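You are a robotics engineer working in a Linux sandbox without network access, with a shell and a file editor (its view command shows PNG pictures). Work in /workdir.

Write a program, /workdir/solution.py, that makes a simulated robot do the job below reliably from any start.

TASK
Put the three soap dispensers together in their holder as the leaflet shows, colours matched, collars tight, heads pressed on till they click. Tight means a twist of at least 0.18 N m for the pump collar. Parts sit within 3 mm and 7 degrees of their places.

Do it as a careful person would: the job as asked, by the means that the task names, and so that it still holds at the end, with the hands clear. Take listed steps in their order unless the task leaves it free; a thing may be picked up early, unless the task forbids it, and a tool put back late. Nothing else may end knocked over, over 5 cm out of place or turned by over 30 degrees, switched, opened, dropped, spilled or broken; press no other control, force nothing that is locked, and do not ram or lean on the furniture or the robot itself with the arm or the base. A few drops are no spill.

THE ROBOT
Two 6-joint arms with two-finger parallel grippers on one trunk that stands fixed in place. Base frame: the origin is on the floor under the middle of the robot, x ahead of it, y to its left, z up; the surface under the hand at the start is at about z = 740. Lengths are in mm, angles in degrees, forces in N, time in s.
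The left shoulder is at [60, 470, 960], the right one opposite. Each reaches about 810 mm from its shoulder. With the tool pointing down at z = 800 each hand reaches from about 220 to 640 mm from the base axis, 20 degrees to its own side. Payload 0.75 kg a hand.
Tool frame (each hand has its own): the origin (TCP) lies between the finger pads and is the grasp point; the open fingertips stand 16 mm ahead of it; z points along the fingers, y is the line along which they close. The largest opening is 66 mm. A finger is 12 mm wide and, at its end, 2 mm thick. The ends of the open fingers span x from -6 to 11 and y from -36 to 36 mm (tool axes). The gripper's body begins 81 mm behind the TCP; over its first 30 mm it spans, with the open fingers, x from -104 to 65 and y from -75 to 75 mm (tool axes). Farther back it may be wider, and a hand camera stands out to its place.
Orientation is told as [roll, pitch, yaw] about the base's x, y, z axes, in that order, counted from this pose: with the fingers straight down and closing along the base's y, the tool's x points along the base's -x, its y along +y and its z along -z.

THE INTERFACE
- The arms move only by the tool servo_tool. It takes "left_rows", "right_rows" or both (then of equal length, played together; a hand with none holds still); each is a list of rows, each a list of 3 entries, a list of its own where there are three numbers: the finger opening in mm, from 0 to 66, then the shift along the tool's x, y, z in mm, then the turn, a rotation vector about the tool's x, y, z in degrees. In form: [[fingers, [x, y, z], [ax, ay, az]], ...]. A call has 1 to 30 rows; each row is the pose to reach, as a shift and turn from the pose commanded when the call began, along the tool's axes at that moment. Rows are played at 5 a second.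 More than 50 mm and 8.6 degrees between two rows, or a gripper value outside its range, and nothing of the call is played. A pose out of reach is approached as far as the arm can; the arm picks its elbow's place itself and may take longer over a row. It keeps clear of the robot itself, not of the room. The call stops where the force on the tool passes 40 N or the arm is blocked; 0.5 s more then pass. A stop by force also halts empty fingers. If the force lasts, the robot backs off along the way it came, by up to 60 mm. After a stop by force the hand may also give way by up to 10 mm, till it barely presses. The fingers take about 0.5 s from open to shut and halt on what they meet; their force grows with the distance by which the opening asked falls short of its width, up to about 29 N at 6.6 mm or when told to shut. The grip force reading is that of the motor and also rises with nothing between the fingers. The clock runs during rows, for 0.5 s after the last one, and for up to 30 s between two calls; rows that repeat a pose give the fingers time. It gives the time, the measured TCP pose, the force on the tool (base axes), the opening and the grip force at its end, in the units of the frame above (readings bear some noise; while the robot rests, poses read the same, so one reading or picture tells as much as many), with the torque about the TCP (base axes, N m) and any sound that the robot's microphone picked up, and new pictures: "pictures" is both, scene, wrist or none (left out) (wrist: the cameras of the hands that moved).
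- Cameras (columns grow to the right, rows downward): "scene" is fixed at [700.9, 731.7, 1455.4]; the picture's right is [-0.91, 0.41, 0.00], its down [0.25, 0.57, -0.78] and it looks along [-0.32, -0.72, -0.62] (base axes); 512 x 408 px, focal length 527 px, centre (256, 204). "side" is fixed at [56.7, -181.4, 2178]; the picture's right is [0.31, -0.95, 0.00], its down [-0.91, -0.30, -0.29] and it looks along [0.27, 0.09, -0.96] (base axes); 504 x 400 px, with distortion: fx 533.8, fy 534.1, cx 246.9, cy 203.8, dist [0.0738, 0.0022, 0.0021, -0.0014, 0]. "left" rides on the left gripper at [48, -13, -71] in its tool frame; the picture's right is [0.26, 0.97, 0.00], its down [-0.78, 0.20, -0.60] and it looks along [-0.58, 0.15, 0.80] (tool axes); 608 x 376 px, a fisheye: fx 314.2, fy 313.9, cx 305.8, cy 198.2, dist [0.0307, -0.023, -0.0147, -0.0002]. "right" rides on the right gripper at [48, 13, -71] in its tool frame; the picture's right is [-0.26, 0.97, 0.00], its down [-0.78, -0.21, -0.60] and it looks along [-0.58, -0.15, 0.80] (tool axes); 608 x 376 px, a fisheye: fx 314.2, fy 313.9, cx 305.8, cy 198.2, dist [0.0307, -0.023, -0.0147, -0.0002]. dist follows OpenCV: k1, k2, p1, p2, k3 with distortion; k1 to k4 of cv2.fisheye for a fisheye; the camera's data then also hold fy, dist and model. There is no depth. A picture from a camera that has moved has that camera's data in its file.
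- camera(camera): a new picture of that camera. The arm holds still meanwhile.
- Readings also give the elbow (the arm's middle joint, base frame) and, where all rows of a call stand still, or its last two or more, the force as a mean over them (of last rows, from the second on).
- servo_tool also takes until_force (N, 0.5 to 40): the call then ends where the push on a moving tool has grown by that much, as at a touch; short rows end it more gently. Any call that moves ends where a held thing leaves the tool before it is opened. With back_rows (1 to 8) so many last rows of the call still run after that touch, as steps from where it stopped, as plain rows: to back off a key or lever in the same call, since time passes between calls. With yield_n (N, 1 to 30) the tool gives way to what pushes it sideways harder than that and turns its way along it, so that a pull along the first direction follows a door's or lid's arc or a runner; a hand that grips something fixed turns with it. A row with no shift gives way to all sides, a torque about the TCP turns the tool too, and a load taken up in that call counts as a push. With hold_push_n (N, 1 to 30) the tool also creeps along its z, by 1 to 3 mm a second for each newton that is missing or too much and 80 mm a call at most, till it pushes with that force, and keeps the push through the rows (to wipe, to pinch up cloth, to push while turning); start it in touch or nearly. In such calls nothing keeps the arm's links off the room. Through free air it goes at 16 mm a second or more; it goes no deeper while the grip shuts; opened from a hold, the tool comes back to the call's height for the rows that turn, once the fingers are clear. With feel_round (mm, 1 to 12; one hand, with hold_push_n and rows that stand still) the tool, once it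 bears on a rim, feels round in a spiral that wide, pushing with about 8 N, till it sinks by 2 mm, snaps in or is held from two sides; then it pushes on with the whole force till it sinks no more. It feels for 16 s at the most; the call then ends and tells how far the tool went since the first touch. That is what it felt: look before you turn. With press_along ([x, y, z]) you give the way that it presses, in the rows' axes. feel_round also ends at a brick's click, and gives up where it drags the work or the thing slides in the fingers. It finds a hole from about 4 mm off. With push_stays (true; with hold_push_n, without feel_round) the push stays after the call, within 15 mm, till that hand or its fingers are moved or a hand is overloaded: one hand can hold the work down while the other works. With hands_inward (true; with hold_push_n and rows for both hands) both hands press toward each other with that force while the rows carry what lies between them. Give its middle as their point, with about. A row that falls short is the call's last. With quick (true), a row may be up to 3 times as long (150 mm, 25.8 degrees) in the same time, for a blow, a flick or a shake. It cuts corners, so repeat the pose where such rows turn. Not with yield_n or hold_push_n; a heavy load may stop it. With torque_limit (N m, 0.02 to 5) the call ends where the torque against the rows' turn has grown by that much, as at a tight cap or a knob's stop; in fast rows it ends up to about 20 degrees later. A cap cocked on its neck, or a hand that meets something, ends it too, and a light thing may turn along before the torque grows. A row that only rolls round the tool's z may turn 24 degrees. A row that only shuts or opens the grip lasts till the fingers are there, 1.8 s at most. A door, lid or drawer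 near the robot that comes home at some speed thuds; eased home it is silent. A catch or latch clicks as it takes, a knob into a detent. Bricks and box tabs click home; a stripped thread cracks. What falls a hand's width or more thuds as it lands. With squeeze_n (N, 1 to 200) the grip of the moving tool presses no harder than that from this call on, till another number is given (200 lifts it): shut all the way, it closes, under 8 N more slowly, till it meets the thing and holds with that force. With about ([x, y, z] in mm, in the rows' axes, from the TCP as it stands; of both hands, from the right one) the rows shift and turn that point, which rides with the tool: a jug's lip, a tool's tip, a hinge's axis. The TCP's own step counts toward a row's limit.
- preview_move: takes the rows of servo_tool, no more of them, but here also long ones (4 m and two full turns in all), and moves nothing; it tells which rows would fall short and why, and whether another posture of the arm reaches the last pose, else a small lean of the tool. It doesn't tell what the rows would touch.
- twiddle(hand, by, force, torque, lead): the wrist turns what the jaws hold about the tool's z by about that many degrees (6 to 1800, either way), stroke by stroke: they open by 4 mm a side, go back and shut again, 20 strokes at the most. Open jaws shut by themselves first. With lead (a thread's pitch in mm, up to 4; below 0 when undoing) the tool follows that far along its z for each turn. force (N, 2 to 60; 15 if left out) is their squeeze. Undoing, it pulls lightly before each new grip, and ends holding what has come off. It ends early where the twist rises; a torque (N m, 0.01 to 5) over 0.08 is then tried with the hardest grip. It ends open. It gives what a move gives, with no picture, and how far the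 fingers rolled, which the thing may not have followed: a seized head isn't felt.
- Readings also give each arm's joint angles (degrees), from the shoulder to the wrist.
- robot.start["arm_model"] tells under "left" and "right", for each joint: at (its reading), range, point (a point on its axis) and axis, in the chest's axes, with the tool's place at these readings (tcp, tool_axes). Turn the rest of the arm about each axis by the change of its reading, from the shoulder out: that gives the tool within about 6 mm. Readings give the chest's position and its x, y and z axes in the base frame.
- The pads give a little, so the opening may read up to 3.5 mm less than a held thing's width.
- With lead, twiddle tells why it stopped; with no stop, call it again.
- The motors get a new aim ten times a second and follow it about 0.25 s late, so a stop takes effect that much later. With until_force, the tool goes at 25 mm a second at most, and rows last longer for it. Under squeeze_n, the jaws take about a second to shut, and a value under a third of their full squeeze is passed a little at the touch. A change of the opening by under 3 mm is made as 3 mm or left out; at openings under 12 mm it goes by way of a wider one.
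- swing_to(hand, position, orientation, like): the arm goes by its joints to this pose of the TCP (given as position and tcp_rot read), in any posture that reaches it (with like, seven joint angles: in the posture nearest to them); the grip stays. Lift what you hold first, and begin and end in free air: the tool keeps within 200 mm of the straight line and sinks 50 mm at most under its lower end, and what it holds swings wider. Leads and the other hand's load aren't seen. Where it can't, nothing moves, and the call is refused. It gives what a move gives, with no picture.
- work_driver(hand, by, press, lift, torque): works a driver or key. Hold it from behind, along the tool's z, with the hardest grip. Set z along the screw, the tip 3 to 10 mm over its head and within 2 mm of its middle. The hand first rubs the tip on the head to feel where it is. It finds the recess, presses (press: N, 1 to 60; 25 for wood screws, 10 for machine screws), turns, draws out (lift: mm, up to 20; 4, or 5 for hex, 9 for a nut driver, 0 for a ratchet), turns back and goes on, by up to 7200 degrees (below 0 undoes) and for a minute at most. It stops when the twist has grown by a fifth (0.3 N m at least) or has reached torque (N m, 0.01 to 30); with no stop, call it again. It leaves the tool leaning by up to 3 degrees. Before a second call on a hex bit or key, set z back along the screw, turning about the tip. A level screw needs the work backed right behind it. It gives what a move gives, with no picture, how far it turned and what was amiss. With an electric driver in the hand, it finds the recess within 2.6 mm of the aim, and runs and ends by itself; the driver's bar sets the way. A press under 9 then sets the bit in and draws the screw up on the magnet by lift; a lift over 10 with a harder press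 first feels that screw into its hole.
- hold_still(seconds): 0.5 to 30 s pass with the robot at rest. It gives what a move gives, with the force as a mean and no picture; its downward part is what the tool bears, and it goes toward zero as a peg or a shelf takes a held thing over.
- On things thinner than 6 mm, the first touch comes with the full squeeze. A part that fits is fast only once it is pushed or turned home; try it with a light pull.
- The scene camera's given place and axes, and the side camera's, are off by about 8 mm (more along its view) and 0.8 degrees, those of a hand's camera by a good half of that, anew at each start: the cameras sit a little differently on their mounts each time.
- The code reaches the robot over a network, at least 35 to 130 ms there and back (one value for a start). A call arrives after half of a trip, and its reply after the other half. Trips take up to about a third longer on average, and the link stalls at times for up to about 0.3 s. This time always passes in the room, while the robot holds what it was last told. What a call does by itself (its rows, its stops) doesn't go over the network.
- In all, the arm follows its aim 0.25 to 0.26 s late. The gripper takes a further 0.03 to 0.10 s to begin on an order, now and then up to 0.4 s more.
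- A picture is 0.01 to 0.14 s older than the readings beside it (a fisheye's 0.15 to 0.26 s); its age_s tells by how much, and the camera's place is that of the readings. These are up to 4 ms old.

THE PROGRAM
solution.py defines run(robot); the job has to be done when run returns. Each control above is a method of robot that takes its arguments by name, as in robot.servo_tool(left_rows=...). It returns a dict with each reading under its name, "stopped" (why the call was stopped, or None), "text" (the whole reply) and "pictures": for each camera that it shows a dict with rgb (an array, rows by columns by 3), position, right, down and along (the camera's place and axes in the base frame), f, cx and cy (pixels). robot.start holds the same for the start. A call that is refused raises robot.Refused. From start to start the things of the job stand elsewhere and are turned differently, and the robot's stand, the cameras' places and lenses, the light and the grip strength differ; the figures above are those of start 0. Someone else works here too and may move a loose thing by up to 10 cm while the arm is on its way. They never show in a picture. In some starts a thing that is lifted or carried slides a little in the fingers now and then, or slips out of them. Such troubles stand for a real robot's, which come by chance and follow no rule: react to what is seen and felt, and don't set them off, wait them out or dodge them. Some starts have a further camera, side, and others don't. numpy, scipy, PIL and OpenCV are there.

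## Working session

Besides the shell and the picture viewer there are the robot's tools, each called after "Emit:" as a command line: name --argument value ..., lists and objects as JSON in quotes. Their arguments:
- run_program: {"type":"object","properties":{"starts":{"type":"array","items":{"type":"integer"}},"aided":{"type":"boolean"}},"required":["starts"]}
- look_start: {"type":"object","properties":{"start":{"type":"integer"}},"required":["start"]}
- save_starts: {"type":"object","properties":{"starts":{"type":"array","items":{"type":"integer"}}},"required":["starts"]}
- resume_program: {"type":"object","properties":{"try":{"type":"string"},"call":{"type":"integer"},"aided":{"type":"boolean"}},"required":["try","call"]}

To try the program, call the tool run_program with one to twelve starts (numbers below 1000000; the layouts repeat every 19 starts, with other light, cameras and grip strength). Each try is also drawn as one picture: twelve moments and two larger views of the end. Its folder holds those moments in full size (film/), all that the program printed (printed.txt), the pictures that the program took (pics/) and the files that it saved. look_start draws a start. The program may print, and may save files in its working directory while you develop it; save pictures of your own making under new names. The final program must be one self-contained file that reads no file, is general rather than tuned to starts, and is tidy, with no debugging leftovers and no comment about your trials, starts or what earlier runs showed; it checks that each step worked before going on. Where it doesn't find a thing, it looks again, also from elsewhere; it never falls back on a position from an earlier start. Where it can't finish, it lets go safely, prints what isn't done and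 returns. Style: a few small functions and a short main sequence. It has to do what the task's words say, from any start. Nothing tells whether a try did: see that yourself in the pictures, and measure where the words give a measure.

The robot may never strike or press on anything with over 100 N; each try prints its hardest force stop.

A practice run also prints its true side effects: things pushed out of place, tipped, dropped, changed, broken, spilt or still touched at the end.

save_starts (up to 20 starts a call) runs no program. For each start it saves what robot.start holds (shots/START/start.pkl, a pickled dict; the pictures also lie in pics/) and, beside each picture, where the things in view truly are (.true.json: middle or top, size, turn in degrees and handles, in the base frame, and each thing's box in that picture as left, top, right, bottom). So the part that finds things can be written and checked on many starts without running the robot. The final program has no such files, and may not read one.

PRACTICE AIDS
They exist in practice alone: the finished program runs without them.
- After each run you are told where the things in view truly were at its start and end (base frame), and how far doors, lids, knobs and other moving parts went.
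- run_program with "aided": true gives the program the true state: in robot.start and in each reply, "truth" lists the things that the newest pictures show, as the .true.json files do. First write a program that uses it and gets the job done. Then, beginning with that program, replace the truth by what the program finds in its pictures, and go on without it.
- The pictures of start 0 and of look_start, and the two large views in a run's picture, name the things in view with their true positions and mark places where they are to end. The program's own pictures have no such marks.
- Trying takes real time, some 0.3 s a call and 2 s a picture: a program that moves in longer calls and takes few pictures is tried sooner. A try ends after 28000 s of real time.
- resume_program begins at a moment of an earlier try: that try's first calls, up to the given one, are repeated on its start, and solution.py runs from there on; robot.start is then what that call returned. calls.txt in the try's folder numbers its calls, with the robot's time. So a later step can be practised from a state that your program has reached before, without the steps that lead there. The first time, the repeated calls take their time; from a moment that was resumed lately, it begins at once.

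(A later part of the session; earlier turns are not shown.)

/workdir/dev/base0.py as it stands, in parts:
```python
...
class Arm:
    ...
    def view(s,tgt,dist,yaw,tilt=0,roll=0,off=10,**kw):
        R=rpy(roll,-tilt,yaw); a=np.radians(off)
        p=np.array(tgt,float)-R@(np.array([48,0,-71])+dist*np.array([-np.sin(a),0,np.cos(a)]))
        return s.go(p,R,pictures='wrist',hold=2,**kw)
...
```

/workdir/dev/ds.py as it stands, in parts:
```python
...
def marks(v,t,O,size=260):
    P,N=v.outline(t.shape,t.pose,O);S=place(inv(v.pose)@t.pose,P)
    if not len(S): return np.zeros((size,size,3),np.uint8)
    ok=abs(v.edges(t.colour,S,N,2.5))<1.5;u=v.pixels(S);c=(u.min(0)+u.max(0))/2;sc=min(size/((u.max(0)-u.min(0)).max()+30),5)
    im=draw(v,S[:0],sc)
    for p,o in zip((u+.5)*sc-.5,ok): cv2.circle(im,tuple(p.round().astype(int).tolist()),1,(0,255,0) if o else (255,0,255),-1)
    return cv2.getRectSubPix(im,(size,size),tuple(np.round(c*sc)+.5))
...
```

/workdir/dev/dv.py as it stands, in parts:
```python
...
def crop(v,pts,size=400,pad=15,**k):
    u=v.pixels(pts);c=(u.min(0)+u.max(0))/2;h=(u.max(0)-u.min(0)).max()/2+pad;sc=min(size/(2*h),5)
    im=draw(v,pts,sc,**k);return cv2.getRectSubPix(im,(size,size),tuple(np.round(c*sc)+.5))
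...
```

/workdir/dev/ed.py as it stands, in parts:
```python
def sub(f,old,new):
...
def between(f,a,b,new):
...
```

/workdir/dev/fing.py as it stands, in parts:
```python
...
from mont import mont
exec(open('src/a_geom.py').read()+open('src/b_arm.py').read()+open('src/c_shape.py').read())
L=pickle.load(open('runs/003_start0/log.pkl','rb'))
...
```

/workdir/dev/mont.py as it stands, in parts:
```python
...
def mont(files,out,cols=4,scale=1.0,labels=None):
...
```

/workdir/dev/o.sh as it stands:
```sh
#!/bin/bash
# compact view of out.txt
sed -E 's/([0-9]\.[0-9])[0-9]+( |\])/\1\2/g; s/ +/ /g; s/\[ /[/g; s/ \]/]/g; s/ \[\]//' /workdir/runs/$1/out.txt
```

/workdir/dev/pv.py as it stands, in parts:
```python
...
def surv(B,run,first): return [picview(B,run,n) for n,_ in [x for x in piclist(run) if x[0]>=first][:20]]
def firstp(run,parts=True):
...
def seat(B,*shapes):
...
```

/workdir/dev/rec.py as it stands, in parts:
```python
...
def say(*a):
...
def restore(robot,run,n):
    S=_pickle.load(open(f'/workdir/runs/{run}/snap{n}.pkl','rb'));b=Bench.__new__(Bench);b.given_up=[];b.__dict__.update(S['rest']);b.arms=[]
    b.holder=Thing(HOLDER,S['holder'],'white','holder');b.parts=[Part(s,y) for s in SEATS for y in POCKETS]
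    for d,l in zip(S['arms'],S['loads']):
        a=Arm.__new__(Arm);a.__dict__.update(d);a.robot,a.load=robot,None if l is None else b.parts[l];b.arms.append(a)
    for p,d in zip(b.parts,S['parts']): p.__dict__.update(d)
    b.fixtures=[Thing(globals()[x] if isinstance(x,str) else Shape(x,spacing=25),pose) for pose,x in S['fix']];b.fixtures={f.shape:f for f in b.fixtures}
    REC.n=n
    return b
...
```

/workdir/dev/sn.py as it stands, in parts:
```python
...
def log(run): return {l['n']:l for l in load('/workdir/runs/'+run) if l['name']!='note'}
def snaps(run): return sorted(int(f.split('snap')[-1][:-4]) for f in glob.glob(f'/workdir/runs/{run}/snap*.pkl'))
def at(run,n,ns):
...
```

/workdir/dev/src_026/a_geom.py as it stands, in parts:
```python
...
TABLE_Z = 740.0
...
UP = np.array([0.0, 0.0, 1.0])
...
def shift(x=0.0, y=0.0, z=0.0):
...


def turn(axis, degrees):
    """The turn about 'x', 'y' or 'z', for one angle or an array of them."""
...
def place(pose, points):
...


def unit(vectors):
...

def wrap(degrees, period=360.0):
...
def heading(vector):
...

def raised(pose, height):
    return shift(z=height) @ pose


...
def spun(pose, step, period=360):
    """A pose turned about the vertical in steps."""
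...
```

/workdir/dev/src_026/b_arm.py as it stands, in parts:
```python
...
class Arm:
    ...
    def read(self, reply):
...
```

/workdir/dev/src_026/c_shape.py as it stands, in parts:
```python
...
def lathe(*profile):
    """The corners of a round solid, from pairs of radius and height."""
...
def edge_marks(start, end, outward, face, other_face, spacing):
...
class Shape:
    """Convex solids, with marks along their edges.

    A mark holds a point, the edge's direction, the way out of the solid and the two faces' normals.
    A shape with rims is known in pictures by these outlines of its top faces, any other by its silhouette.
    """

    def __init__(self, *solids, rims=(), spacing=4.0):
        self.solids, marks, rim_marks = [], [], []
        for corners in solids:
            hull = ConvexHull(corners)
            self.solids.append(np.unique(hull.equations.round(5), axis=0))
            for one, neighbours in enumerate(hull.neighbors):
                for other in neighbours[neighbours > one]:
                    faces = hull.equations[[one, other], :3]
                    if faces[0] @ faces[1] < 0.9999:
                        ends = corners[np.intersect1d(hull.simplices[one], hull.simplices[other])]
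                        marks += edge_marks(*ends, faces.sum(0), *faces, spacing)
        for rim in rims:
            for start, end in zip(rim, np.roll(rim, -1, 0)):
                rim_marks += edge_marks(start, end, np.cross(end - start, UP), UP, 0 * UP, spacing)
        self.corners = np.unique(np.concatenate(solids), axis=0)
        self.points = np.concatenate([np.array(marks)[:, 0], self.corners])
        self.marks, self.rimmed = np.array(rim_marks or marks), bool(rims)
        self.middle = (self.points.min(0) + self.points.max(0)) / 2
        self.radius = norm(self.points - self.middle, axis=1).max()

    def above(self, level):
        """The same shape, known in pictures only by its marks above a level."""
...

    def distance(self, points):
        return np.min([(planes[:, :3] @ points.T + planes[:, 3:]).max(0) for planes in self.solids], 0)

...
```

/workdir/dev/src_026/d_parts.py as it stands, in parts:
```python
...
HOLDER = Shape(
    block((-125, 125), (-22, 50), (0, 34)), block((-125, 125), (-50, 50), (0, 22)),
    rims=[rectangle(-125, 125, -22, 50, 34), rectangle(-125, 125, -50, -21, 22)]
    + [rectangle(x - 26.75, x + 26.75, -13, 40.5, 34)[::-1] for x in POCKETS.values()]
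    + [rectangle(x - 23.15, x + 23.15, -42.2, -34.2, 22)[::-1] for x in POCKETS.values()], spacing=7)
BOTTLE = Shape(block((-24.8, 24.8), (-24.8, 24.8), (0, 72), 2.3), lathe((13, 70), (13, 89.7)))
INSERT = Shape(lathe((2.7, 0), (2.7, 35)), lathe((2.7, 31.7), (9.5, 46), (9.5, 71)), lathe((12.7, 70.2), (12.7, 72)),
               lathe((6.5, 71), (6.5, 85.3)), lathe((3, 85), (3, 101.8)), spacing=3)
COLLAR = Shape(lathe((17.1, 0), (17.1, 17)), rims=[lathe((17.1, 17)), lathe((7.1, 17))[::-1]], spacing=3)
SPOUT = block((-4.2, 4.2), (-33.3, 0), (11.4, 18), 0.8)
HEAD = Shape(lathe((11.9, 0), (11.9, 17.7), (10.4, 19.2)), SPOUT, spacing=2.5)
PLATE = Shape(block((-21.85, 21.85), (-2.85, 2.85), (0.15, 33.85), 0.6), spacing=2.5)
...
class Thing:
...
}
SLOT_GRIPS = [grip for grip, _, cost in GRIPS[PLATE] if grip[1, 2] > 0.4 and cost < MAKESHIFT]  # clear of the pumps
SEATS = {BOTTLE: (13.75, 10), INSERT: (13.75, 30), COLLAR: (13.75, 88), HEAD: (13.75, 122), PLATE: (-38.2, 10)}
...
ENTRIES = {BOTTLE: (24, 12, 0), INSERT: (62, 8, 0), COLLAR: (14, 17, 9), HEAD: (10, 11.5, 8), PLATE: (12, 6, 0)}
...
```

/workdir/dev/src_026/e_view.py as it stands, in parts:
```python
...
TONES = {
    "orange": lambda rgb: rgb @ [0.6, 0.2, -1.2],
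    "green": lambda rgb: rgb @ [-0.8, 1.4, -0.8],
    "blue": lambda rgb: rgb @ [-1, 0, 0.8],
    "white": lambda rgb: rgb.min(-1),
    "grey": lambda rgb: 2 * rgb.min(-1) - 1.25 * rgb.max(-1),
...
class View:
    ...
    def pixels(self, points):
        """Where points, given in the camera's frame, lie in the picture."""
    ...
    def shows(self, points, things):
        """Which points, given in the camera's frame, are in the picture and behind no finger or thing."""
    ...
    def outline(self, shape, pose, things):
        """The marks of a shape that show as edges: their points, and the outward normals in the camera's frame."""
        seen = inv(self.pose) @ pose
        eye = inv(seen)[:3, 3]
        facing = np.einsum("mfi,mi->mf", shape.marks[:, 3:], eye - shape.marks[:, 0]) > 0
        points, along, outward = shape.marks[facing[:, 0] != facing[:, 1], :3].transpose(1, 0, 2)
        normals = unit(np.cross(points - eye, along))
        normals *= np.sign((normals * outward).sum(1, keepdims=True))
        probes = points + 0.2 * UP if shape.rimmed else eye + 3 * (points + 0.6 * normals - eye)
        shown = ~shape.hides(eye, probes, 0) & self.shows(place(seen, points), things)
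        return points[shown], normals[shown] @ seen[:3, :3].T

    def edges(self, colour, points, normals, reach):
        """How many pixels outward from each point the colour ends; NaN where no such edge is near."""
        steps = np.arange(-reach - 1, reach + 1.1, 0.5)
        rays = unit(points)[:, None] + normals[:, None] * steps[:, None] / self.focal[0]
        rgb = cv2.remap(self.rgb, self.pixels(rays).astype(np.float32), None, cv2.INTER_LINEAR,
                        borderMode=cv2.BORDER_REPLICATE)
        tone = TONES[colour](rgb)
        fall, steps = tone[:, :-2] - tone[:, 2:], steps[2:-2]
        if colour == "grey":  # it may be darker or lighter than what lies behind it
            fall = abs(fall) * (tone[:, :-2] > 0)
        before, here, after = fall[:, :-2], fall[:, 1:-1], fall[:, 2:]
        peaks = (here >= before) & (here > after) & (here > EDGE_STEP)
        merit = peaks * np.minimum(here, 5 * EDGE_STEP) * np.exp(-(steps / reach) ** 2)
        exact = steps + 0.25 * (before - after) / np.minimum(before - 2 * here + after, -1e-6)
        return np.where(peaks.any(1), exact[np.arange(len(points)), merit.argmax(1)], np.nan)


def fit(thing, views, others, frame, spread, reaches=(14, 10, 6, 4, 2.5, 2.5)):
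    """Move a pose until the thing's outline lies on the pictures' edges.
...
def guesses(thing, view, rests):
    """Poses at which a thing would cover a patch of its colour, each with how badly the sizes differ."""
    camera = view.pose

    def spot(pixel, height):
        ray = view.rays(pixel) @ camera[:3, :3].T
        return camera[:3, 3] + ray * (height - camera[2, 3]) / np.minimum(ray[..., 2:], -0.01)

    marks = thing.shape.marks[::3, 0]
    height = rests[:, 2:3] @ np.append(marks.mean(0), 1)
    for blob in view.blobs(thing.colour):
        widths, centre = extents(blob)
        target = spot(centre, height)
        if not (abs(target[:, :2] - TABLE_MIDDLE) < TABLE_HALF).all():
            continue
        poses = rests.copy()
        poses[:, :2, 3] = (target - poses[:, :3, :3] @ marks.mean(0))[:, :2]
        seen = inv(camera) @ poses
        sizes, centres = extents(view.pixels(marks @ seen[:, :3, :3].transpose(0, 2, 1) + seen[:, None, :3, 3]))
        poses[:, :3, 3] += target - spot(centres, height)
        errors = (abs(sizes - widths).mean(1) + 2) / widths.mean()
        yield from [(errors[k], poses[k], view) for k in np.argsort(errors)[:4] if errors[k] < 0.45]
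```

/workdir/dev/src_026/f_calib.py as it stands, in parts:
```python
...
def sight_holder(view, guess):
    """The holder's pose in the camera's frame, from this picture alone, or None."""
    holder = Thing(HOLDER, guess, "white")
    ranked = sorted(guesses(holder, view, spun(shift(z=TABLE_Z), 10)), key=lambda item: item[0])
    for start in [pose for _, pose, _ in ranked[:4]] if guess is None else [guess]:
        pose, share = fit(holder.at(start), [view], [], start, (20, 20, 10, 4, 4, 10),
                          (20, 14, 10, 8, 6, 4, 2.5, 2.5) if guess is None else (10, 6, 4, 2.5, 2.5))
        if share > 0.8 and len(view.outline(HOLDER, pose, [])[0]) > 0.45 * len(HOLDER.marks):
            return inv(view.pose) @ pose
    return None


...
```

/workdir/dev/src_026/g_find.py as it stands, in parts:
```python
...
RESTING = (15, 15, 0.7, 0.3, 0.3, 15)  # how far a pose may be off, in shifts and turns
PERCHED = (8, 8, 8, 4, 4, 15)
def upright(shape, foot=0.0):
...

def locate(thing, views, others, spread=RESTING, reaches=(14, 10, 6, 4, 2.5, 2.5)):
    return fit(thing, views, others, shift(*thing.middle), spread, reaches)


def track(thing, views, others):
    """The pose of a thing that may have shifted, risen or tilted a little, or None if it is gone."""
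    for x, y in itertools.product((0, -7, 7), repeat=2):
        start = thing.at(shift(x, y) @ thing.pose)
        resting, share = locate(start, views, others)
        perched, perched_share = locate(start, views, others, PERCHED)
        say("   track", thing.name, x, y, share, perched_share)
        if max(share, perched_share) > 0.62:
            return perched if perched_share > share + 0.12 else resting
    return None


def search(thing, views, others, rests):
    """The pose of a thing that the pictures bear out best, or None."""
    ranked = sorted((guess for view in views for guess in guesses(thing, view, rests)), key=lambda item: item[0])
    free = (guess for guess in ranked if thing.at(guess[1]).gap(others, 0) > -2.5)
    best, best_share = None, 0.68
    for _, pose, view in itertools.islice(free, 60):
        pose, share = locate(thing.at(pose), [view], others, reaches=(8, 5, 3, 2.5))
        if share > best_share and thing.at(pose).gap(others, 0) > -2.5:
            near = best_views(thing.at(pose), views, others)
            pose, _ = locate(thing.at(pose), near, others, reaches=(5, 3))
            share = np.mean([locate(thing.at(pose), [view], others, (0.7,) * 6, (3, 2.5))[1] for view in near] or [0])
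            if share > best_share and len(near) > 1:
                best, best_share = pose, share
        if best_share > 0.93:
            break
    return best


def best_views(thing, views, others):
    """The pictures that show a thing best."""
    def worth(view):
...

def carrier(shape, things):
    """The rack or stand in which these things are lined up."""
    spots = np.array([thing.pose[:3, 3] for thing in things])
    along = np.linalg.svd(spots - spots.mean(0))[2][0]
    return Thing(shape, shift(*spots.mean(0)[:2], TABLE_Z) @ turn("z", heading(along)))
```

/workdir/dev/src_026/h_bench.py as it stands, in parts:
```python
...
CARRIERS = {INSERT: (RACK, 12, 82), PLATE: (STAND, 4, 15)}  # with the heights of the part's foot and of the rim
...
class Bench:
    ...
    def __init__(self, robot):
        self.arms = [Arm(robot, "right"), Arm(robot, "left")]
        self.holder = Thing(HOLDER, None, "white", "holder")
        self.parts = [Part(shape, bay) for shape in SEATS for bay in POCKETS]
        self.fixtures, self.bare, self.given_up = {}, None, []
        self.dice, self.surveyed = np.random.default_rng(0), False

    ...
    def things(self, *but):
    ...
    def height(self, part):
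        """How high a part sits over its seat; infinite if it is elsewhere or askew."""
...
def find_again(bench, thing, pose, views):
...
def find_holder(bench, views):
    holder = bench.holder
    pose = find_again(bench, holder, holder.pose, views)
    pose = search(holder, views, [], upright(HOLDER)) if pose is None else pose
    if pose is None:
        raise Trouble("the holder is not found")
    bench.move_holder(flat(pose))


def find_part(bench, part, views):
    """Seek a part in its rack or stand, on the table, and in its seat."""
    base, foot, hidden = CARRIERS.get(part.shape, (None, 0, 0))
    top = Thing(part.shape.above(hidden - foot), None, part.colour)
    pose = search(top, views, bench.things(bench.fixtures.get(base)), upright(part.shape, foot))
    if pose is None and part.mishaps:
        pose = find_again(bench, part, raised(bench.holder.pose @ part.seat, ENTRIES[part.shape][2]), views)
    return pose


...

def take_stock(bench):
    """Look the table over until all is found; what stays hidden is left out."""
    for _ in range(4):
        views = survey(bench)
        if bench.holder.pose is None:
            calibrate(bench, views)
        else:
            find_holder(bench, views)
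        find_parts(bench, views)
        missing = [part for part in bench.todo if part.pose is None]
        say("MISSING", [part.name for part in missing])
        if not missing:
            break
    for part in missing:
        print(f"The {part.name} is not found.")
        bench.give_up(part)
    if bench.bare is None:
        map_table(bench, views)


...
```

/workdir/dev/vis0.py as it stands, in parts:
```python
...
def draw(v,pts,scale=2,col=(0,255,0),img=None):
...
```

Emit:
run_program --starts '[1,2,4,13]' --aided true

```text
start 1: the program ran to its end; ended at 522 s after 262 calls; force stops 0; side effects: none; picture: runs/029_start1/film.png
truly, at the start (base frame, mm): cream holder middle [500.0, -125.0, 757.0], turned 78.0 degrees; orange bottle middle [455.0, 263.0, 785.0], turned -67.0 degrees; pump insert middle [532.0, -309.0, 803.0], turned 94.0 degrees; orange name plate middle [345.0, 127.0, 761.0], turned -94.0 degrees; green bottle middle [459.0, 78.0, 785.0], turned -8.0 degrees; pump insert middle [535.0, -354.0, 803.0], turned 94.0 degrees; green name plate middle [356.0, 258.0, 761.0], turned -94.0 degrees; blue bottle middle [538.0, 231.0, 785.0], turned -82.0 degrees; pump insert middle [538.0, -399.0, 803.0], turned 94.0 degrees; blue name plate middle [350.0, 192.0, 761.0], turned -94.0 degrees; pump collar middle [310.0, -521.0, 748.0], turned -143.0 degrees; orange pump head middle [271.0, -155.0, 749.0], turned -2.0 degrees; pump collar middle [264.0, -322.0, 748.0], turned 180.0 degrees; green pump head middle [342.0, -9.0, 749.0], turned 92.0 degrees; pump collar middle [351.0, -243.0, 748.0], turned -83.0 degrees; blue pump head middle [280.0, -224.0, 749.0], turned 97.0 degrees
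truly, at the end (base frame, mm): cream holder middle [500.0, -125.0, 757.0], turned 78.0 degrees; orange bottle middle [524.0, 338.0, 785.0], turned -39.0 degrees; pump insert middle [647.0, -427.0, 750.0], turned 73.0 degrees; orange name plate middle [419.0, 159.0, 757.0], turned -135.0 degrees; green bottle middle [487.0, 263.0, 765.0], turned -30.0 degrees; pump insert middle [428.0, -387.0, 750.0], turned 114.0 degrees; green name plate middle [534.0, 133.0, 757.0], turned -180.0 degrees; blue bottle middle [538.0, 231.0, 785.0], turned -82.0 degrees; pump insert middle [538.0, -399.0, 803.0], turned 94.0 degrees; blue name plate middle [346.0, 195.0, 761.0], turned -94.0 degrees; pump collar middle [450.0, -312.0, 748.0], turned -97.0 degrees; orange pump head middle [379.0, -153.0, 749.0], turned -16.0 degrees; pump collar middle [372.0, -298.0, 748.0], turned 175.0 degrees; green pump head middle [412.0, -61.0, 749.0], turned 106.0 degrees; pump collar middle [371.0, -214.0, 748.0], turned 56.0 degrees; blue pump head middle [412.0, 4.0, 749.0], turned 110.0 degrees

start 2: the program ran to its end; ended at 549 s after 278 calls; force stops 0; side effects: none; picture: runs/029_start2/film.png
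truly, at the start (base frame, mm): cream holder middle [410.0, -69.0, 757.0], turned -92.0 degrees; orange bottle middle [583.0, 168.0, 785.0], turned -177.0 degrees; pump insert middle [533.0, -282.0, 803.0], turned 57.0 degrees; orange name plate middle [357.0, 178.0, 761.0], turned -108.0 degrees; green bottle middle [458.0, 412.0, 785.0], turned -123.0 degrees; pump insert middle [509.0, -320.0, 803.0], turned 57.0 degrees; green name plate middle [398.0, 303.0, 761.0], turned -108.0 degrees; blue bottle middle [487.0, 275.0, 785.0], turned 163.0 degrees; pump insert middle [484.0, -358.0, 803.0], turned 57.0 degrees; blue name plate middle [377.0, 240.0, 761.0], turned -108.0 degrees; pump collar middle [307.0, -366.0, 748.0], turned 36.0 degrees; orange pump head middle [270.0, -169.0, 749.0], turned -139.0 degrees; pump collar middle [519.0, -114.0, 748.0], turned -68.0 degrees; green pump head middle [327.0, -239.0, 749.0], turned 159.0 degrees; pump collar middle [392.0, -332.0, 748.0], turned 155.0 degrees; blue pump head middle [304.0, -38.0, 749.0], turned 22.0 degrees
truly, at the end (base frame, mm): cream holder middle [410.0, -69.0, 757.0], turned -92.0 degrees; orange bottle middle [577.0, 265.0, 785.0], turned 165.0 degrees; pump insert middle [583.0, -401.0, 750.0], turned 69.0 degrees; orange name plate middle [439.0, 185.0, 757.0], turned -122.0 degrees; green bottle middle [517.0, 360.0, 785.0], turned -83.0 degrees; pump insert middle [506.0, -322.0, 803.0], turned 57.0 degrees; green name plate middle [519.0, 183.0, 757.0], turned -132.0 degrees; blue bottle middle [487.0, 275.0, 785.0], turned 163.0 degrees; pump insert middle [547.0, -464.0, 750.0], turned -5.0 degrees; blue name plate middle [372.0, 244.0, 761.0], turned -107.0 degrees; pump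 collar middle [394.0, -341.0, 748.0], turned 20.0 degrees; orange pump head middle [527.0, -112.0, 749.0], turned 158.0 degrees; pump collar middle [542.0, -186.0, 757.0], turned -146.0 degrees; green pump head middle [392.0, -415.0, 749.0], turned 120.0 degrees; pump collar middle [398.0, -259.0, 748.0], turned 156.0 degrees; blue pump head middle [428.0, 112.0, 749.0], turned 45.0 degrees

start 4: the program ran to its end; ended at 546 s after 278 calls; force stops 0; side effects: none; picture: runs/029_start4/film.png
truly, at the start (base frame, mm): cream holder middle [472.0, 11.0, 757.0], turned -93.0 degrees; orange bottle middle [598.0, 33.0, 785.0], turned 133.0 degrees; pump insert middle [519.0, -185.0, 803.0], turned 67.0 degrees; orange name plate middle [384.0, 209.0, 761.0], turned -92.0 degrees; green bottle middle [545.0, 274.0, 785.0], turned 38.0 degrees; pump insert middle [501.0, -226.0, 803.0], turned 67.0 degrees; green name plate middle [389.0, 341.0, 761.0], turned -92.0 degrees; blue bottle middle [305.0, 309.0, 785.0], turned 154.0 degrees; pump insert middle [484.0, -268.0, 803.0], turned 67.0 degrees; blue name plate middle [386.0, 275.0, 761.0], turned -92.0 degrees; pump collar middle [383.0, -300.0, 748.0], turned -171.0 degrees; orange pump head middle [630.0, -234.0, 749.0], turned -111.0 degrees; pump collar middle [622.0, -60.0, 748.0], turned 61.0 degrees; green pump head middle [590.0, -410.0, 749.0], turned -24.0 degrees; pump collar middle [324.0, 14.0, 748.0], turned -155.0 degrees; blue pump head middle [375.0, -179.0, 749.0], turned 54.0 degrees
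truly, at the end (base frame, mm): cream holder middle [472.0, 11.0, 757.0], turned -93.0 degrees; orange bottle middle [600.0, 325.0, 785.0], turned -165.0 degrees; pump insert middle [337.0, -238.0, 750.0], turned -129.0 degrees; orange name plate middle [545.0, 165.0, 743.0], turned -136.0 degrees; green bottle middle [461.0, 380.0, 785.0], turned -14.0 degrees; pump insert middle [344.0, -446.0, 750.0], turned -71.0 degrees; green name plate middle [492.0, 326.0, 743.0], turned -139.0 degrees; blue bottle middle [305.0, 309.0, 785.0], turned 154.0 degrees; pump insert middle [483.0, -268.0, 803.0], turned 67.0 degrees; blue name plate middle [383.0, 278.0, 761.0], turned -92.0 degrees; pump collar middle [433.0, -413.0, 748.0], turned -156.0 degrees; orange pump head middle [538.0, -350.0, 749.0], turned -136.0 degrees; pump collar middle [594.0, -282.0, 748.0], turned 120.0 degrees; green pump head middle [477.0, -317.0, 749.0], turned 37.0 degrees; pump collar middle [460.0, 204.0, 748.0], turned -91.0 degrees; blue pump head middle [407.0, -209.0, 749.0], turned -95.0 degrees

start 13: the program ran to its end; ended at 557 s after 275 calls; force stops 0; side effects: none; picture: runs/029_start13/film.png
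truly, at the start (base frame, mm): cream holder middle [356.0, -34.0, 757.0], turned 99.0 degrees; orange bottle middle [516.0, -15.0, 785.0], turned 120.0 degrees; pump insert middle [435.0, -257.0, 803.0], turned 82.0 degrees; orange name plate middle [392.0, 175.0, 761.0], turned -92.0 degrees; green bottle middle [561.0, 295.0, 785.0], turned 128.0 degrees; pump insert middle [428.0, -302.0, 803.0], turned 82.0 degrees; green name plate middle [398.0, 307.0, 761.0], turned -92.0 degrees; blue bottle middle [497.0, 125.0, 785.0], turned 49.0 degrees; pump insert middle [422.0, -346.0, 803.0], turned 82.0 degrees; blue name plate middle [395.0, 241.0, 761.0], turned -92.0 degrees; pump collar middle [603.0, -81.0, 748.0], turned -118.0 degrees; orange pump head middle [590.0, -436.0, 749.0], turned -8.0 degrees; pump collar middle [336.0, -409.0, 748.0], turned -173.0 degrees; green pump head middle [542.0, -376.0, 749.0], turned 65.0 degrees; pump collar middle [586.0, -241.0, 748.0], turned -110.0 degrees; blue pump head middle [522.0, -115.0, 749.0], turned 74.0 degrees
truly, at the end (base frame, mm): cream holder middle [356.0, -34.0, 757.0], turned 99.0 degrees; orange bottle middle [461.0, 204.0, 765.0], turned 171.0 degrees; pump insert middle [425.0, -65.0, 750.0], turned 102.0 degrees; orange name plate middle [455.0, 265.0, 757.0], turned 119.0 degrees; green bottle middle [560.0, 206.0, 785.0], turned 142.0 degrees; pump insert middle [425.0, -304.0, 803.0], turned 82.0 degrees; green name plate middle [479.0, 385.0, 743.0], turned -98.0 degrees; blue bottle middle [494.0, 124.0, 785.0], turned 55.0 degrees; pump insert middle [490.0, -95.0, 750.0], turned 89.0 degrees; blue name plate middle [391.0, 244.0, 761.0], turned -92.0 degrees; pump collar middle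 [571.0, -183.0, 748.0], turned -129.0 degrees; orange pump head middle [519.0, -299.0, 749.0], turned -63.0 degrees; pump collar middle [485.0, -172.0, 748.0], turned -158.0 degrees; green pump head middle [587.0, -353.0, 749.0], turned 55.0 degrees; pump collar middle [654.0, -203.0, 748.0], turned -109.0 degrees; blue pump head middle [614.0, -249.0, 749.0], turned 65.0 degrees
```

```bash
cd /workdir; for s in 1 2 4 13; do dev/o.sh 029_start$s | grep -e DROP -e TROUBLE -e "no spot" -e SURVEY | sed -E 's/^\[([0-9]+) [0-9]+\] (DROP )?/\1 /; s/pump |name //' | tr '\n' ';'; echo; done; cat > /tmp/a4.py <<'EOF'
exec(open('/workdir/dev/sn.py').read())
ims=[];lab=[]
for s in (1,2,4,13):
    R=f'029_start{s}';n0=snaps(R)[-1];L=log(R);B,V=at(R,n0,[n for n in L if L[n]['r'].get('pictures') and n>50])
    T={(t['name'],tuple(np.round(np.array(t['centre'])/10))):t for v in V if v.n>n0 for t in v.truth if t['tilt']>20}
    for t in T.values():
        c=np.array(t['centre']);W=[v for v in V if any(norm(u['centre']-c)<3 for u in v.truth) and v.shows(place(inv(v.pose),c[None]),[])[0]]
        v=min(W,key=lambda v:norm(place(inv(v.pose),c)));u=v.pixels(place(inv(v.pose),c));h=int(314*(30 if 'collar' in t['name'] or 'plate' in t['name'] else 60)/norm(place(inv(v.pose),c)))
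        ims.append(cv2.resize(cv2.getRectSubPix(draw(v,np.zeros((0,3)),1),(2*h,2*h),tuple(u)),(220,220),interpolation=cv2.INTER_CUBIC));lab.append(f"{s} {v.n} {t['tilt']} {t['name']}")
print(t)
mont(ims,'/workdir/v/a.png',6,1,lab)
EOF
python /tmp/a4.py
```

```text
55 collar (orange) 75.3 [30. -12. -0.5] 0;70 collar (green) 62.8 [-9. -34. -0.5] 180;84 collar (blue) 55.0 [-8. 2. -0.5] 0;101 head (orange) 49.8 [1.8 -2.7 -0.6] 0;115 head (green) 74.5 [1.7 -3.8 -0.6] 0;132 head (blue) 99.9 [1.7 1.2 -0.6] 0;147 insert (orange) 39.6 [-12. -7. -40.9] 82;163 insert (green) 71.2 [7. -7. -40.9] 82;179 plate (orange) 45.4 [-1. -1. 0.] 0;192 plate (green) 51.7 [14. -7. 0.] 0;208 bottle (orange) 105.0 [-2. -3. 0.1] 0;221 bottle (green) 78.9 [27. 43. -19.9] 90;221 SURVEY;
57 collar (orange) 66.4 [2. -6. 8.5] 90;71 collar (green) 66.2 [-2. 1. -0.5] 0;87 collar (blue) 95.7 [14. -1. -0.5] 0;103 head (orange) 82.7 [4.2 -2.3 -0.6] 0;119 head (green) 33.1 [2.7 -0.4 -0.6] 0;138 head (blue) 77.6 [0.4 -0.4 -0.6] 0;156 insert (orange) 100.7 [-13. -43. -40.9] 82;172 insert (green) 104.2 [3. 19. -40.9] 82;189 plate (orange) 109.5 [-1. 5. 0.] 0;203 plate (green) 83.3 [39. 43. 0.] 0;222 bottle (orange) 100.3 [-3. 5. 0.1] 0;237 bottle (green) 109.4 [-3. 0. 0.1] 0;237 SURVEY;
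57 collar (orange) 72.3 [14. -47. -0.5] 180;73 collar (green) 62.2 [0. 4. -0.5] 0;92 collar (blue) 91.2 [14. -2. -0.5] 0;110 head (orange) 36.7 [5.6 2.4 -0.6] 0;127 head (green) 64.3 [25.6 77.6 -0.6] 0;142 head (blue) 41.3 [16.3 51. -0.6] 180;157 insert (orange) 31.0 [-43. 82. -40.9] 82;172 insert (green) 66.0 [-43. 82. -40.9] 82;186 plate (orange) 63.9 [-15. -15. -14.] 90;202 plate (green) 41.8 [32. 26. -14.] 90;220 bottle (orange) 55.2 [0. 5. 0.1] 0;237 bottle (green) 108.9 [1. 0. 0.1] 0;237 SURVEY;
57 collar (orange) 93.0 [5. 8. -0.5] 0;70 collar (green) 89.1 [-75. 8. -0.5] 0;86 collar (blue) 30.8 [11. -3. -0.5] 0;100 head (orange) 40.3 [8.3 6.4 -0.6] 0;116 head (green) 50.8 [-2.3 -7.6 -0.6] 0;134 head (blue) 68.2 [3.7 13.8 -0.6] 0;151 insert (orange) 104.4 [-47. 36. -40.9] 82;167 insert (green) 105.1 [10. 5. -40.9] 82;184 plate (orange) 48.9 [10. 22. 0.] 0;201 plate (green) 50.9 [-1. 65. -14.] 90;216 bottle (orange) 46.9 [-46. -56. 0.1] 0;232 bottle (green) 43.1 [20. 6. 0.1] 0;232 SURVEY;
{'name': 'pump insert', 'centre': [490.0, -95.0, 750.0], 'size': [25.0, 25.0, 102.0], 'yaw': 89.0, 'tilt': 82, 'foot_top_z': [726.0, 774.0]}
```

View /workdir/v/a.png

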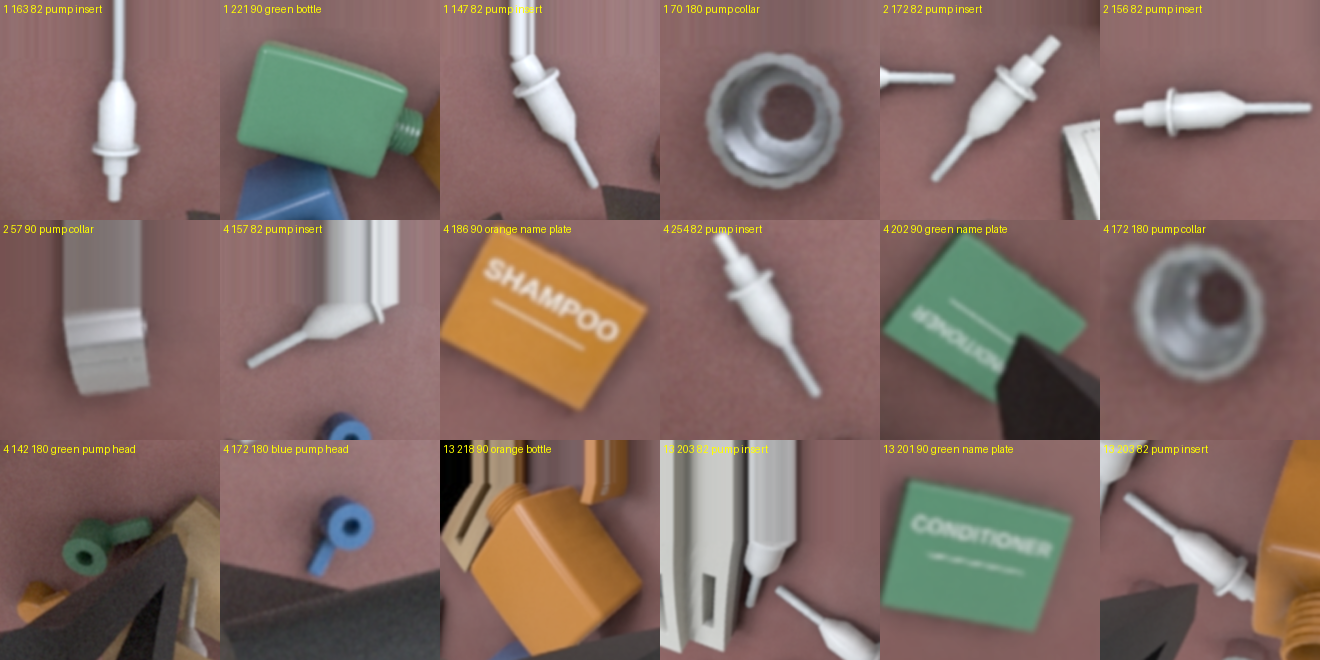

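```bash
cd /workdir; cat > /tmp/ed1.py <<'EOF'
exec(open('/workdir/dev/ed.py').read())
sub('a_geom.py','''def raised(pose, height):''','''def tumbles(pose):
    """By how many quarter turns a thing has fallen over: 0 if upright, 1 on its side, 2 upside down."""
    return round(np.arccos(np.clip(pose[2, 2], -1, 1)) / (np.pi / 2))


def raised(pose, height):''')
sub('c_shape.py','''    A shape with rims is known in pictures by these outlines of its top faces, any other by its silhouette.
''','''    Rims are the outlines of top faces or, at height 0, of the underside.
''')
sub('c_shape.py','''            for start, end in zip(rim, np.roll(rim, -1, 0)):
                rim_marks += edge_marks(start, end, np.cross(end - start, UP), UP, 0 * UP, spacing)
''','''            face = UP if rim[0, 2] else -UP
            for start, end in zip(rim, np.roll(rim, -1, 0)):
                rim_marks += edge_marks(start, end, np.cross(end - start, UP), face, 0 * face, spacing)
''')
sub('c_shape.py','''        self.marks, self.rimmed = np.array(rim_marks or marks), bool(rims)
''','''        self.marks, self.rims = np.array(marks), np.reshape(rim_marks, (-1, 5, 3))
''')
sub('c_shape.py','''    def distance(self, points):''','''    def known_by(self, pose):
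        """The marks to seek in pictures: those of the rims that face up or, with none, those of the silhouette."""
        rims = self.rims[self.rims[:, 3] @ pose[2, :3] > 0.7]
        return rims if len(rims) else self.marks

    def distance(self, points):''')
sub('e_view.py','''        eye = inv(seen)[:3, 3]
        facing = np.einsum("mfi,mi->mf", shape.marks[:, 3:], eye - shape.marks[:, 0]) > 0
        points, along, outward = shape.marks[facing[:, 0] != facing[:, 1], :3].transpose(1, 0, 2)
''','''        eye, marks = inv(seen)[:3, 3], shape.known_by(pose)
        facing = np.einsum("mfi,mi->mf", marks[:, 3:], eye - marks[:, 0]) > 0
        points, along, outward, face = marks[facing[:, 0] != facing[:, 1], :4].transpose(1, 0, 2)
''')
sub('e_view.py','''        probes = points + 0.2 * UP if shape.rimmed else eye + 3 * (points + 0.6 * normals - eye)
''','''        probes = eye + 3 * (points + 0.6 * normals - eye) if marks is shape.marks else points + 0.2 * face
''')
sub('e_view.py','''    marks = thing.shape.marks[::3, 0]''','''    marks = thing.shape.known_by(rests[0])[::3, 0]''')
sub('e_view.py','''    def edges(self, colour, points, normals, reach):''','''    def tones(self, colour, points):
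        """How strong a colour is at a grid of points, given in the camera's frame."""
        pixels = self.pixels(points).astype(np.float32)
        return TONES[colour](cv2.remap(self.rgb, pixels, None, cv2.INTER_LINEAR, borderMode=cv2.BORDER_REPLICATE))

    def edges(self, colour, points, normals, reach):''')
between('e_view.py','''        rays = unit(points)[:, None]''','''        fall, steps''','''        tone = self.tones(colour, unit(points)[:, None] + normals[:, None] * steps[:, None] / self.focal[0])
''')
sub('f_calib.py','len(HOLDER.marks)','len(HOLDER.rims)')
sub('d_parts.py','''COLLAR = Shape(lathe((17.1, 0), (17.1, 17)), rims=[lathe((17.1, 17)), lathe((7.1, 17))[::-1]], spacing=3)''',
'''COLLAR = Shape(lathe((17.1, 0), (17.1, 17)), spacing=3,
               rims=[lathe((17.1, 17)), lathe((7.1, 17))[::-1], lathe((17.1, 0)), lathe((14.2, 0))[::-1]])''')
sub('d_parts.py','''
WEDGE =''','''# How a fallen part may lie: its tilt, and its turn about its own axis.
FALLS = {BOTTLE: [(90, 0)], INSERT: [(82, 0)], COLLAR: [(90, 0), (180, 0)], HEAD: [(90, 13), (90, 167), (180, 0)],
         PLATE: [(90, 90)]}

WEDGE =''')
sub('d_parts.py','''SLOT_GRIPS =''','''# The point and width by which a fallen part is held.
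CROSS_GRIPS = {BOTTLE: ((0, 0, 55), 50), INSERT: ((0, 0, 83), 13), COLLAR: ((0, 0, 9), 34),
               HEAD: ((0, -10.7, 13.5), 45), PLATE: ((0, 0, 24), 44)}
SLOT_GRIPS =''')
between('g_find.py','def locate(','def locate(' if 0 else 'def track(','''def lying(shape, tilt, spin):
    pose = turn("y", tilt) @ turn("z", spin) @ shift(*-shape.middle)
    return spun(raised(pose, TABLE_Z - place(pose, shape.corners)[:, 2].min()), 15)


def locate(thing, views, others, spread=RESTING, reaches=(14, 10, 6, 4, 2.5, 2.5)):
    return fit(thing, views, others, shift(*thing.middle), spread, reaches)


''')
between('g_find.py','def track(','def search(','''def track(thing, views, others):
    """The pose of a thing that may have shifted, turned, risen or tilted a little, or None if it is gone."""
    swivels = thing.shape is HEAD and tumbles(thing.pose) != 1
    turns = sorted(range(-160, 181, 20), key=abs) if swivels else [0]
    best, best_share = None, 0.62
    for x, y, yaw in itertools.product((0, -7, 7), (0, -7, 7), turns):
        start = thing.at(shift(x, y) @ thing.pose @ turn("z", yaw))
        resting, share = locate(start, views, others)
        perched, perched_share = locate(start, views, others, PERCHED)
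        if max(share, perched_share) > best_share:
            say("   track", thing.name, x, y, yaw, share, perched_share)
            best, best_share = perched if perched_share > share + 0.12 else resting, max(share, perched_share) + 0.06
        if best_share > (0.88 if swivels else 0.62):
            break
    return best


''')
sub('g_find.py','''    """The pose of a thing that the pictures bear out best, or None."""''','''    """The pose of a thing that the pictures bear out best, or None, and how well they do."""''')
sub('g_find.py','''            break
    return best


def best_views''','''            break
    return best, best_share


def best_views''')
sub('g_find.py','''def carrier(''','''def lettering_up(plate, views, others):
    """The pose of a lying name plate, or that turned top for bottom, whichever has the white lettering on top."""
    def whiteness(pose):
        letters = np.linspace([[-14, 0, 22], [-14, 0, 25]], [[14, 0, 22], [14, 0, 25]])
        return sum(view.tones("white", place(inv(view.pose) @ pose, letters)).mean() for view in near)

    near = best_views(plate, views, others)[:2]
    return max(plate.pose, plate.pose @ shift(z=34) @ turn("y", 180), key=whiteness)


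def carrier(''')
sub('h_bench.py','''search(holder, views, [], upright(HOLDER)) if''','''search(holder, views, [], upright(HOLDER))[0] if''')
between('h_bench.py','def find_part(','def take_stock','''def find_standing(bench, part, views):
    """Seek a part in its rack or stand, or upright on the table."""
    base, foot, hidden = CARRIERS.get(part.shape, (None, 0, 0))
    top = Thing(part.shape.above(hidden - foot), None, part.colour)
    return search(top, views, bench.things(part, bench.fixtures.get(base)), upright(part.shape, foot))


def find_anyhow(bench, part, views):
    """Seek a part standing or fallen over, whichever fits best, or else in its seat."""
    pose, share = find_standing(bench, part, views)
    for fall in FALLS[part.shape]:
        fallen, fallen_share = search(part, views, bench.things(part), lying(part.shape, *fall))
        say("   fallen", part.name, fall, fallen_share, share)
        if fallen_share > share + 0.02:
            pose, share = fallen, fallen_share
    if pose is None:
        perch = raised(bench.holder.pose @ part.seat, ENTRIES[part.shape][2])
        return find_again(bench, part, perch, views) if part.mishaps else None
    return lettering_up(part.at(pose), views, bench.things(part)) if part.shape is PLATE and tumbles(pose) else pose


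def find_parts(bench, views):
    for part in bench.todo:
        if part.pose is not None:
            astray = part is bench.in_work and bench.height(part) == np.inf
            part.pose = None if astray else find_again(bench, part, part.pose, views)
    for shape in (BOTTLE, INSERT, PLATE, HEAD, COLLAR):
        missing = [part for part in bench.todo if part.shape is shape and part.pose is None and not part.mishaps]
        for part in missing:
            part.pose = find_standing(bench, part, views)[0]
        found = [part for part in bench.things() if part.shape is shape]
        if shape in CARRIERS and len(found) == 3 and (len(missing) == 3 or CARRIERS[shape][0] not in bench.fixtures):
            bench.fixtures[CARRIERS[shape][0]] = carrier(CARRIERS[shape][0], found)
    for part in bench.todo:
        if part.pose is None:
            part.pose = find_anyhow(bench, part, views)


''')
sub('h_bench.py','''        self.fixtures, self.bare, self.given_up = {}, None, []
''','''        self.fixtures, self.bare, self.given_up, self.in_work = {}, None, [], None
''')
EOF
python /tmp/ed1.py; sed -i 's/b.given_up=\[\];/b.given_up=[];b.in_work=None;/; s/,.given_up.)})/,"given_up","in_work")})/' dev/rec.py; grep -n "in_work" dev/rec.py | cut -c1-50
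cat > /tmp/a5.py <<'EOF'
exec(open('/workdir/dev/pv.py').read())
for s in sys.argv[1:]:
    R=f'029_start{s}';n0=snaps(R)[-1];L=log(R);B,V=at(R,n0,[n for n in L if L[n]['r'].get('pictures') and n>n0])
    T=list({(t['name'],tuple(np.round(np.array(t['centre'])/10))):t for v in V for t in v.truth}.values())
    for p in B.parts: p.pose=None
    for p in B.parts:
        S=[];say=lambda *a:S.append(a[3:]) if 'fallen' in a[0] else 0
        t0=time.time();p.pose=find_anyhow(B,p,V);sh=np.r_[S[0][1],[x[0] for x in S]]
        if p.pose is None: print(s,p.name,'NOT FOUND',sh);continue
        t=min([t for t in T if p.name.split(' (')[0] in t['name']],key=lambda t:norm(t['centre']-p.middle))
        bad=norm(t['centre']-p.middle)>9 or round(t['tilt']/90)!=tumbles(p.pose)
        if bad or t['tilt']>20 or np.sort(sh)[-2]>.68: print(s,p.name,'BAD'*int(bad),t['tilt'],tumbles(p.pose),(p.middle-t['centre']).round(),sh,round(time.time()-t0),'s',p.shape is PLATE and (t['yaw'],round(heading(p.pose[:3,0])),round(heading(p.pose[:3,2]))))
EOF
(python /tmp/a5.py 1 2 > /tmp/o1 2>&1 & python /tmp/a5.py 4 13 > /tmp/o2 2>&1; wait); cat /tmp/o1 /tmp/o2
```

```text
20:        rest={k:v for k,v in b.__dict__.items()
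23:    S=_pickle.load(open(f'/workdir/runs/{run}/s
1 bottle (green)  90 1 [-1.  2.  1.] [0.68 0.93] 1 s False
1 pump insert (orange)  0 0 [ 3.  3. -1.] [0.99 1.  ] 1 s False
1 pump insert (green)  82 1 [ 3.  2. -1.] [0.68 1.  ] 1 s False
1 pump insert (blue)  82 1 [ 3.  2. -0.] [0.68 0.93] 1 s False
1 collar (orange)  0 0 [3. 2. 0.] [1.   0.68 0.92] 2 s False
1 collar (green)  0 0 [ 2.  2. -1.] [1.   0.68 0.92] 2 s False
1 collar (blue)  0 0 [2. 2. 0.] [1.   0.68 0.92] 2 s False
1 pump head (orange)  0 0 [1. 2. 1.] [1.   0.74 0.71 0.87] 4 s False
1 pump head (green)  0 0 [1. 2. 2.] [0.98 0.69 0.68 0.85] 5 s False
1 pump head (blue)  0 0 [0. 2. 2.] [0.99 0.68 0.78 0.77] 3 s False
2 pump insert (orange)  82 1 [1. 1. 0.] [0.96 0.99] 1 s False
2 pump insert (green)  82 1 [1. 1. 1.] [0.96 1.  ] 0 s False
2 collar (green)  0 0 [ 0.  1. -0.] [1.   0.68 0.68] 3 s False
2 pump head (orange)  0 0 [1. 1. 0.] [0.99 0.68 0.68 0.81] 10 s False
2 pump head (green)  0 0 [-0.  1.  0.] [0.99 0.72 0.76 0.82] 4 s False
2 pump head (blue)  0 0 [1. 0. 1.] [1.   0.69 0.68 0.83] 4 s False
4 pump insert (orange)  0 0 [-6. -0. -0.] [1. 1.] 0 s False
4 pump insert (green)  82 1 [-6.  2. -1.] [0.68 1.  ] 1 s False
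4 pump insert (blue)  82 1 [-7.  1.  1.] [0.68 0.98] 1 s False
4 collar (orange)  0 0 [-6. -1.  0.] [0.98 0.68 0.93] 2 s False
4 collar (green)  0 0 [-4. -1.  1.] [1.   0.68 0.93] 2 s False
4 collar (blue)  180 2 [-6.  0.  1.] [0.79 0.68 0.93] 2 s False
4 pump head (orange)  0 0 [-6. -1.  1.] [1.   0.68 0.7  0.84] 3 s False
4 pump head (green)  180 2 [-6. -0.  1.] [0.86 0.86 0.81 1.  ] 4 s False
4 pump head (blue)  180 2 [-6.  0. -0.] [0.83 0.79 0.76 1.  ] 4 s False
4 name plate (orange)  90 1 [-3. -1. -0.] [0.68 0.98] 0 s (-136.0, -137, 133)
4 name plate (green)  90 1 [-2. -1.  0.] [0.68 1.  ] 1 s (-139.0, 40, -50)
13 bottle (orange)  90 1 [-0. -6.  1.] [0.68 0.93] 1 s False
13 pump insert (orange)  0 0 [-6. -5. -0.] [1. 1.] 1 s False
13 pump insert (green)  82 1 [-4. -5.  0.] [0.68 1.  ] 1 s False
13 pump insert (blue)  82 1 [-4. -5.  0.] [0.68 0.94] 1 s False
13 collar (orange)  0 0 [-5. -7.  0.] [1.   0.68 0.78] 1 s False
13 collar (green)  0 0 [-5. -7.  1.] [1.   0.68 0.78] 1 s False
13 pump head (orange)  0 0 [-6. -6.  0.] [1.   0.74 0.69 0.79] 3 s False
13 pump head (green) BAD 0 0 [-7. -7.  0.] [0.99 0.72 0.68 0.83] 7 s False
13 pump head (blue)  0 0 [-5. -6.  1.] [0.99 0.75 0.77 0.85] 5 s False
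13 name plate (green)  90 1 [ 1. -6.  1.] [0.68 1.  ] 1 s (-98.0, -99, 171)
```

```bash
cd /workdir; cat > /tmp/a6.py <<'EOF'
exec(open('/workdir/dev/pv.py').read())
ims=[]
for s in (1,2):
    R=f'029_start{s}';n0=snaps(R)[-1];L=log(R);B,V=at(R,n0,[n for n in L if L[n]['r'].get('pictures') and n>n0])
    T=list({(t['name'],tuple(np.round(np.array(t['centre'])/10))):t for v in V for t in v.truth}.values())
    print([(t['centre'],t['tilt']) for t in T if 'collar' in t['name']])
    for p in B.parts: p.pose=None
    for p in B.parts[:9]:
        S=[];say=lambda *a:S.append(a[3:]) if 'fallen' in a[0] else 0
        p.pose=find_anyhow(B,p,V)
        if p.shape is COLLAR: print(p.middle,tumbles(p.pose),np.round(S,2).ravel())
EOF
python /tmp/a6.py
```

```text
[([450.0, -312.0, 748.0], 0), ([372.0, -298.0, 748.0], 0), ([371.0, -214.0, 748.0], 180)]
[ 374.59 -296.01  748.05] 0 [0.68 1.   0.92 1.  ]
[ 452.4  -310.39  747.39] 0 [0.68 1.   0.92 1.  ]
[ 452.02 -309.68  748.48] 0 [0.68 1.   0.92 1.  ]
[([394.0, -341.0, 748.0], 0), ([542.0, -186.0, 757.0], 90), ([398.0, -259.0, 748.0], 0)]
[ 398.48 -258.27  748.32] 0 [0.68 1.   0.68 1.  ]
[ 394.42 -339.93  747.57] 0 [0.68 1.   0.68 1.  ]
[ 393.34 -339.88  748.47] 0 [0.68 1.   0.68 1.  ]
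```

```bash
cd /workdir; python - <<'EOF'
exec(open('/workdir/dev/ed.py').read())
sub('c_shape.py','''np.concatenate([np.array(marks)[:, 0], self.corners])''','''np.concatenate([np.array(marks)[:, 0], self.corners, [solid.mean(0) for solid in solids]])''')
EOF
python /tmp/a6.py; cat > /tmp/a7.py <<'EOF'
exec(open('/workdir/dev/pv.py').read())
for R,n,items,hp in (('027_start110',144,[(HEAD,'green')],None),('027_start114',285,[(BOTTLE,'blue')],0),('027_start114',819,[(BOTTLE,'blue'),(HEAD,'orange')],0)):
    if n!=819: B,V=firstp(R)
    if hp==0: B.holder.pose=shift(373,-38,740)@turn('z',-81)
    V=surv(B,R,n)
    for it in items:
        p=B.part(*it);S=[];say=lambda *a:S.append(a[3:]) if 'fallen' in a[0] else 0
        p.pose=find_anyhow(B,p,V);print(R,p.name,p.pose is not None and (p.middle,tumbles(p.pose)),np.round(S,2).ravel())
EOF
python /tmp/a7.py
```

```text
[([450.0, -312.0, 748.0], 0), ([372.0, -298.0, 748.0], 0), ([371.0, -214.0, 748.0], 180)]
[ 374.59 -296.01  748.05] 0 [0.68 1.   0.92 1.  ]
[ 452.4  -310.39  747.39] 0 [0.68 1.   0.92 1.  ]
[ 372.51 -211.92  748.95] 2 [0.68 0.77 0.92 0.77]
[([394.0, -341.0, 748.0], 0), ([542.0, -186.0, 757.0], 90), ([398.0, -259.0, 748.0], 0)]
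[ 398.48 -258.27  748.32] 0 [0.68 1.   0.68 1.  ]
[ 394.42 -339.93  747.57] 0 [0.68 1.   0.68 1.  ]
027_start110 pump head (green) (array([463.27, 255.28, 749.02]), 1) [0.89 0.68 0.7  0.89 0.77 0.89]
027_start114 bottle (blue) (array([496.77,  17.39, 764.61]), 1) [1.   0.68]
027_start114 bottle (blue) (array([495.5 ,  10.75, 766.15]), 1) [0.99 0.68]
027_start114 pump head (orange) (array([577.11, 100.88, 750.98]), 1) [0.98 0.68 0.75 0.98 0.68 0.98]Traceback (most recent call last):
  File "/tmp/a6.py", line 11, in <module>
    if p.shape is COLLAR: print(p.middle,tumbles(p.pose),np.round(S,2).ravel())
                                ^^^^^^^^
  File "/workdir/src/d_parts.py", line 38, in middle
    return place(self.pose, self.shape.middle)
  File "/workdir/src/a_geom.py", line 67, in place
    return np.asarray(points) @ pose[:3, :3].T + pose[:3, 3]
                                ~~~~^^^^^^^^
TypeError: 'NoneType' object is not subscriptable
```

```bash
cd /workdir; cat > /tmp/a8.py <<'EOF'
exec(open('/workdir/dev/pv.py').read())
ims=[];lab=[]
R=f'029_start2';n0=snaps(R)[-1];L=log(R);B,V=at(R,n0,[n for n in L if L[n]['r'].get('pictures') and n>n0])
c=np.array([543,-185,757.]);t=Thing(COLLAR,None,'grey');rests=shift(*c[:2])@lying(COLLAR,90,0)
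W=sorted([v for v in V if v.shows(place(inv(v.pose),c[None]),[])[0]],key=lambda v:norm(place(inv(v.pose),c)))[:6]
P,sh=max((locate(t.at(r),W,[]) for r in rests),key=lambda f:f[1]);print(sh,t.at(P).middle,heading(P[:3,2]))
for v in W:
    s=locate(t.at(P),[v],[],(0.7,)*6,(3,2.5))[1];pts=place(inv(v.pose)@P,v.outline(COLLAR,P,[])[0]);ims.append(crop(v,pts,220,col=(255,0,255)));lab.append(f'{v.n} {s:.2f}')
    print(v.n,[(round(e,2),round(wrap(heading(p[:3,2])-heading(P[:3,2]),180))) for e,p,_ in guesses(t,v,lying(COLLAR,90,0)) if norm(t.at(p).middle-c)<25])
mont(ims,'/workdir/v/a.png',6,1,lab)
EOF
python /tmp/a8.py | sed 's/np.float64//g'
```

```text
0.6212121212121212 [ 542.47 -185.41  757.18] 123.56586774003145
250 []
252 [((0.28), 11), ((0.28), -4), ((0.29), -19), ((0.29), 11)]
266 []
248 [((0.33), -19), ((0.34), -19), ((0.36), -4), ((0.37), -4)]
254 [((0.43), 11), ((0.44), -4), ((0.44), -4), ((0.44), 11)]
240 []
```

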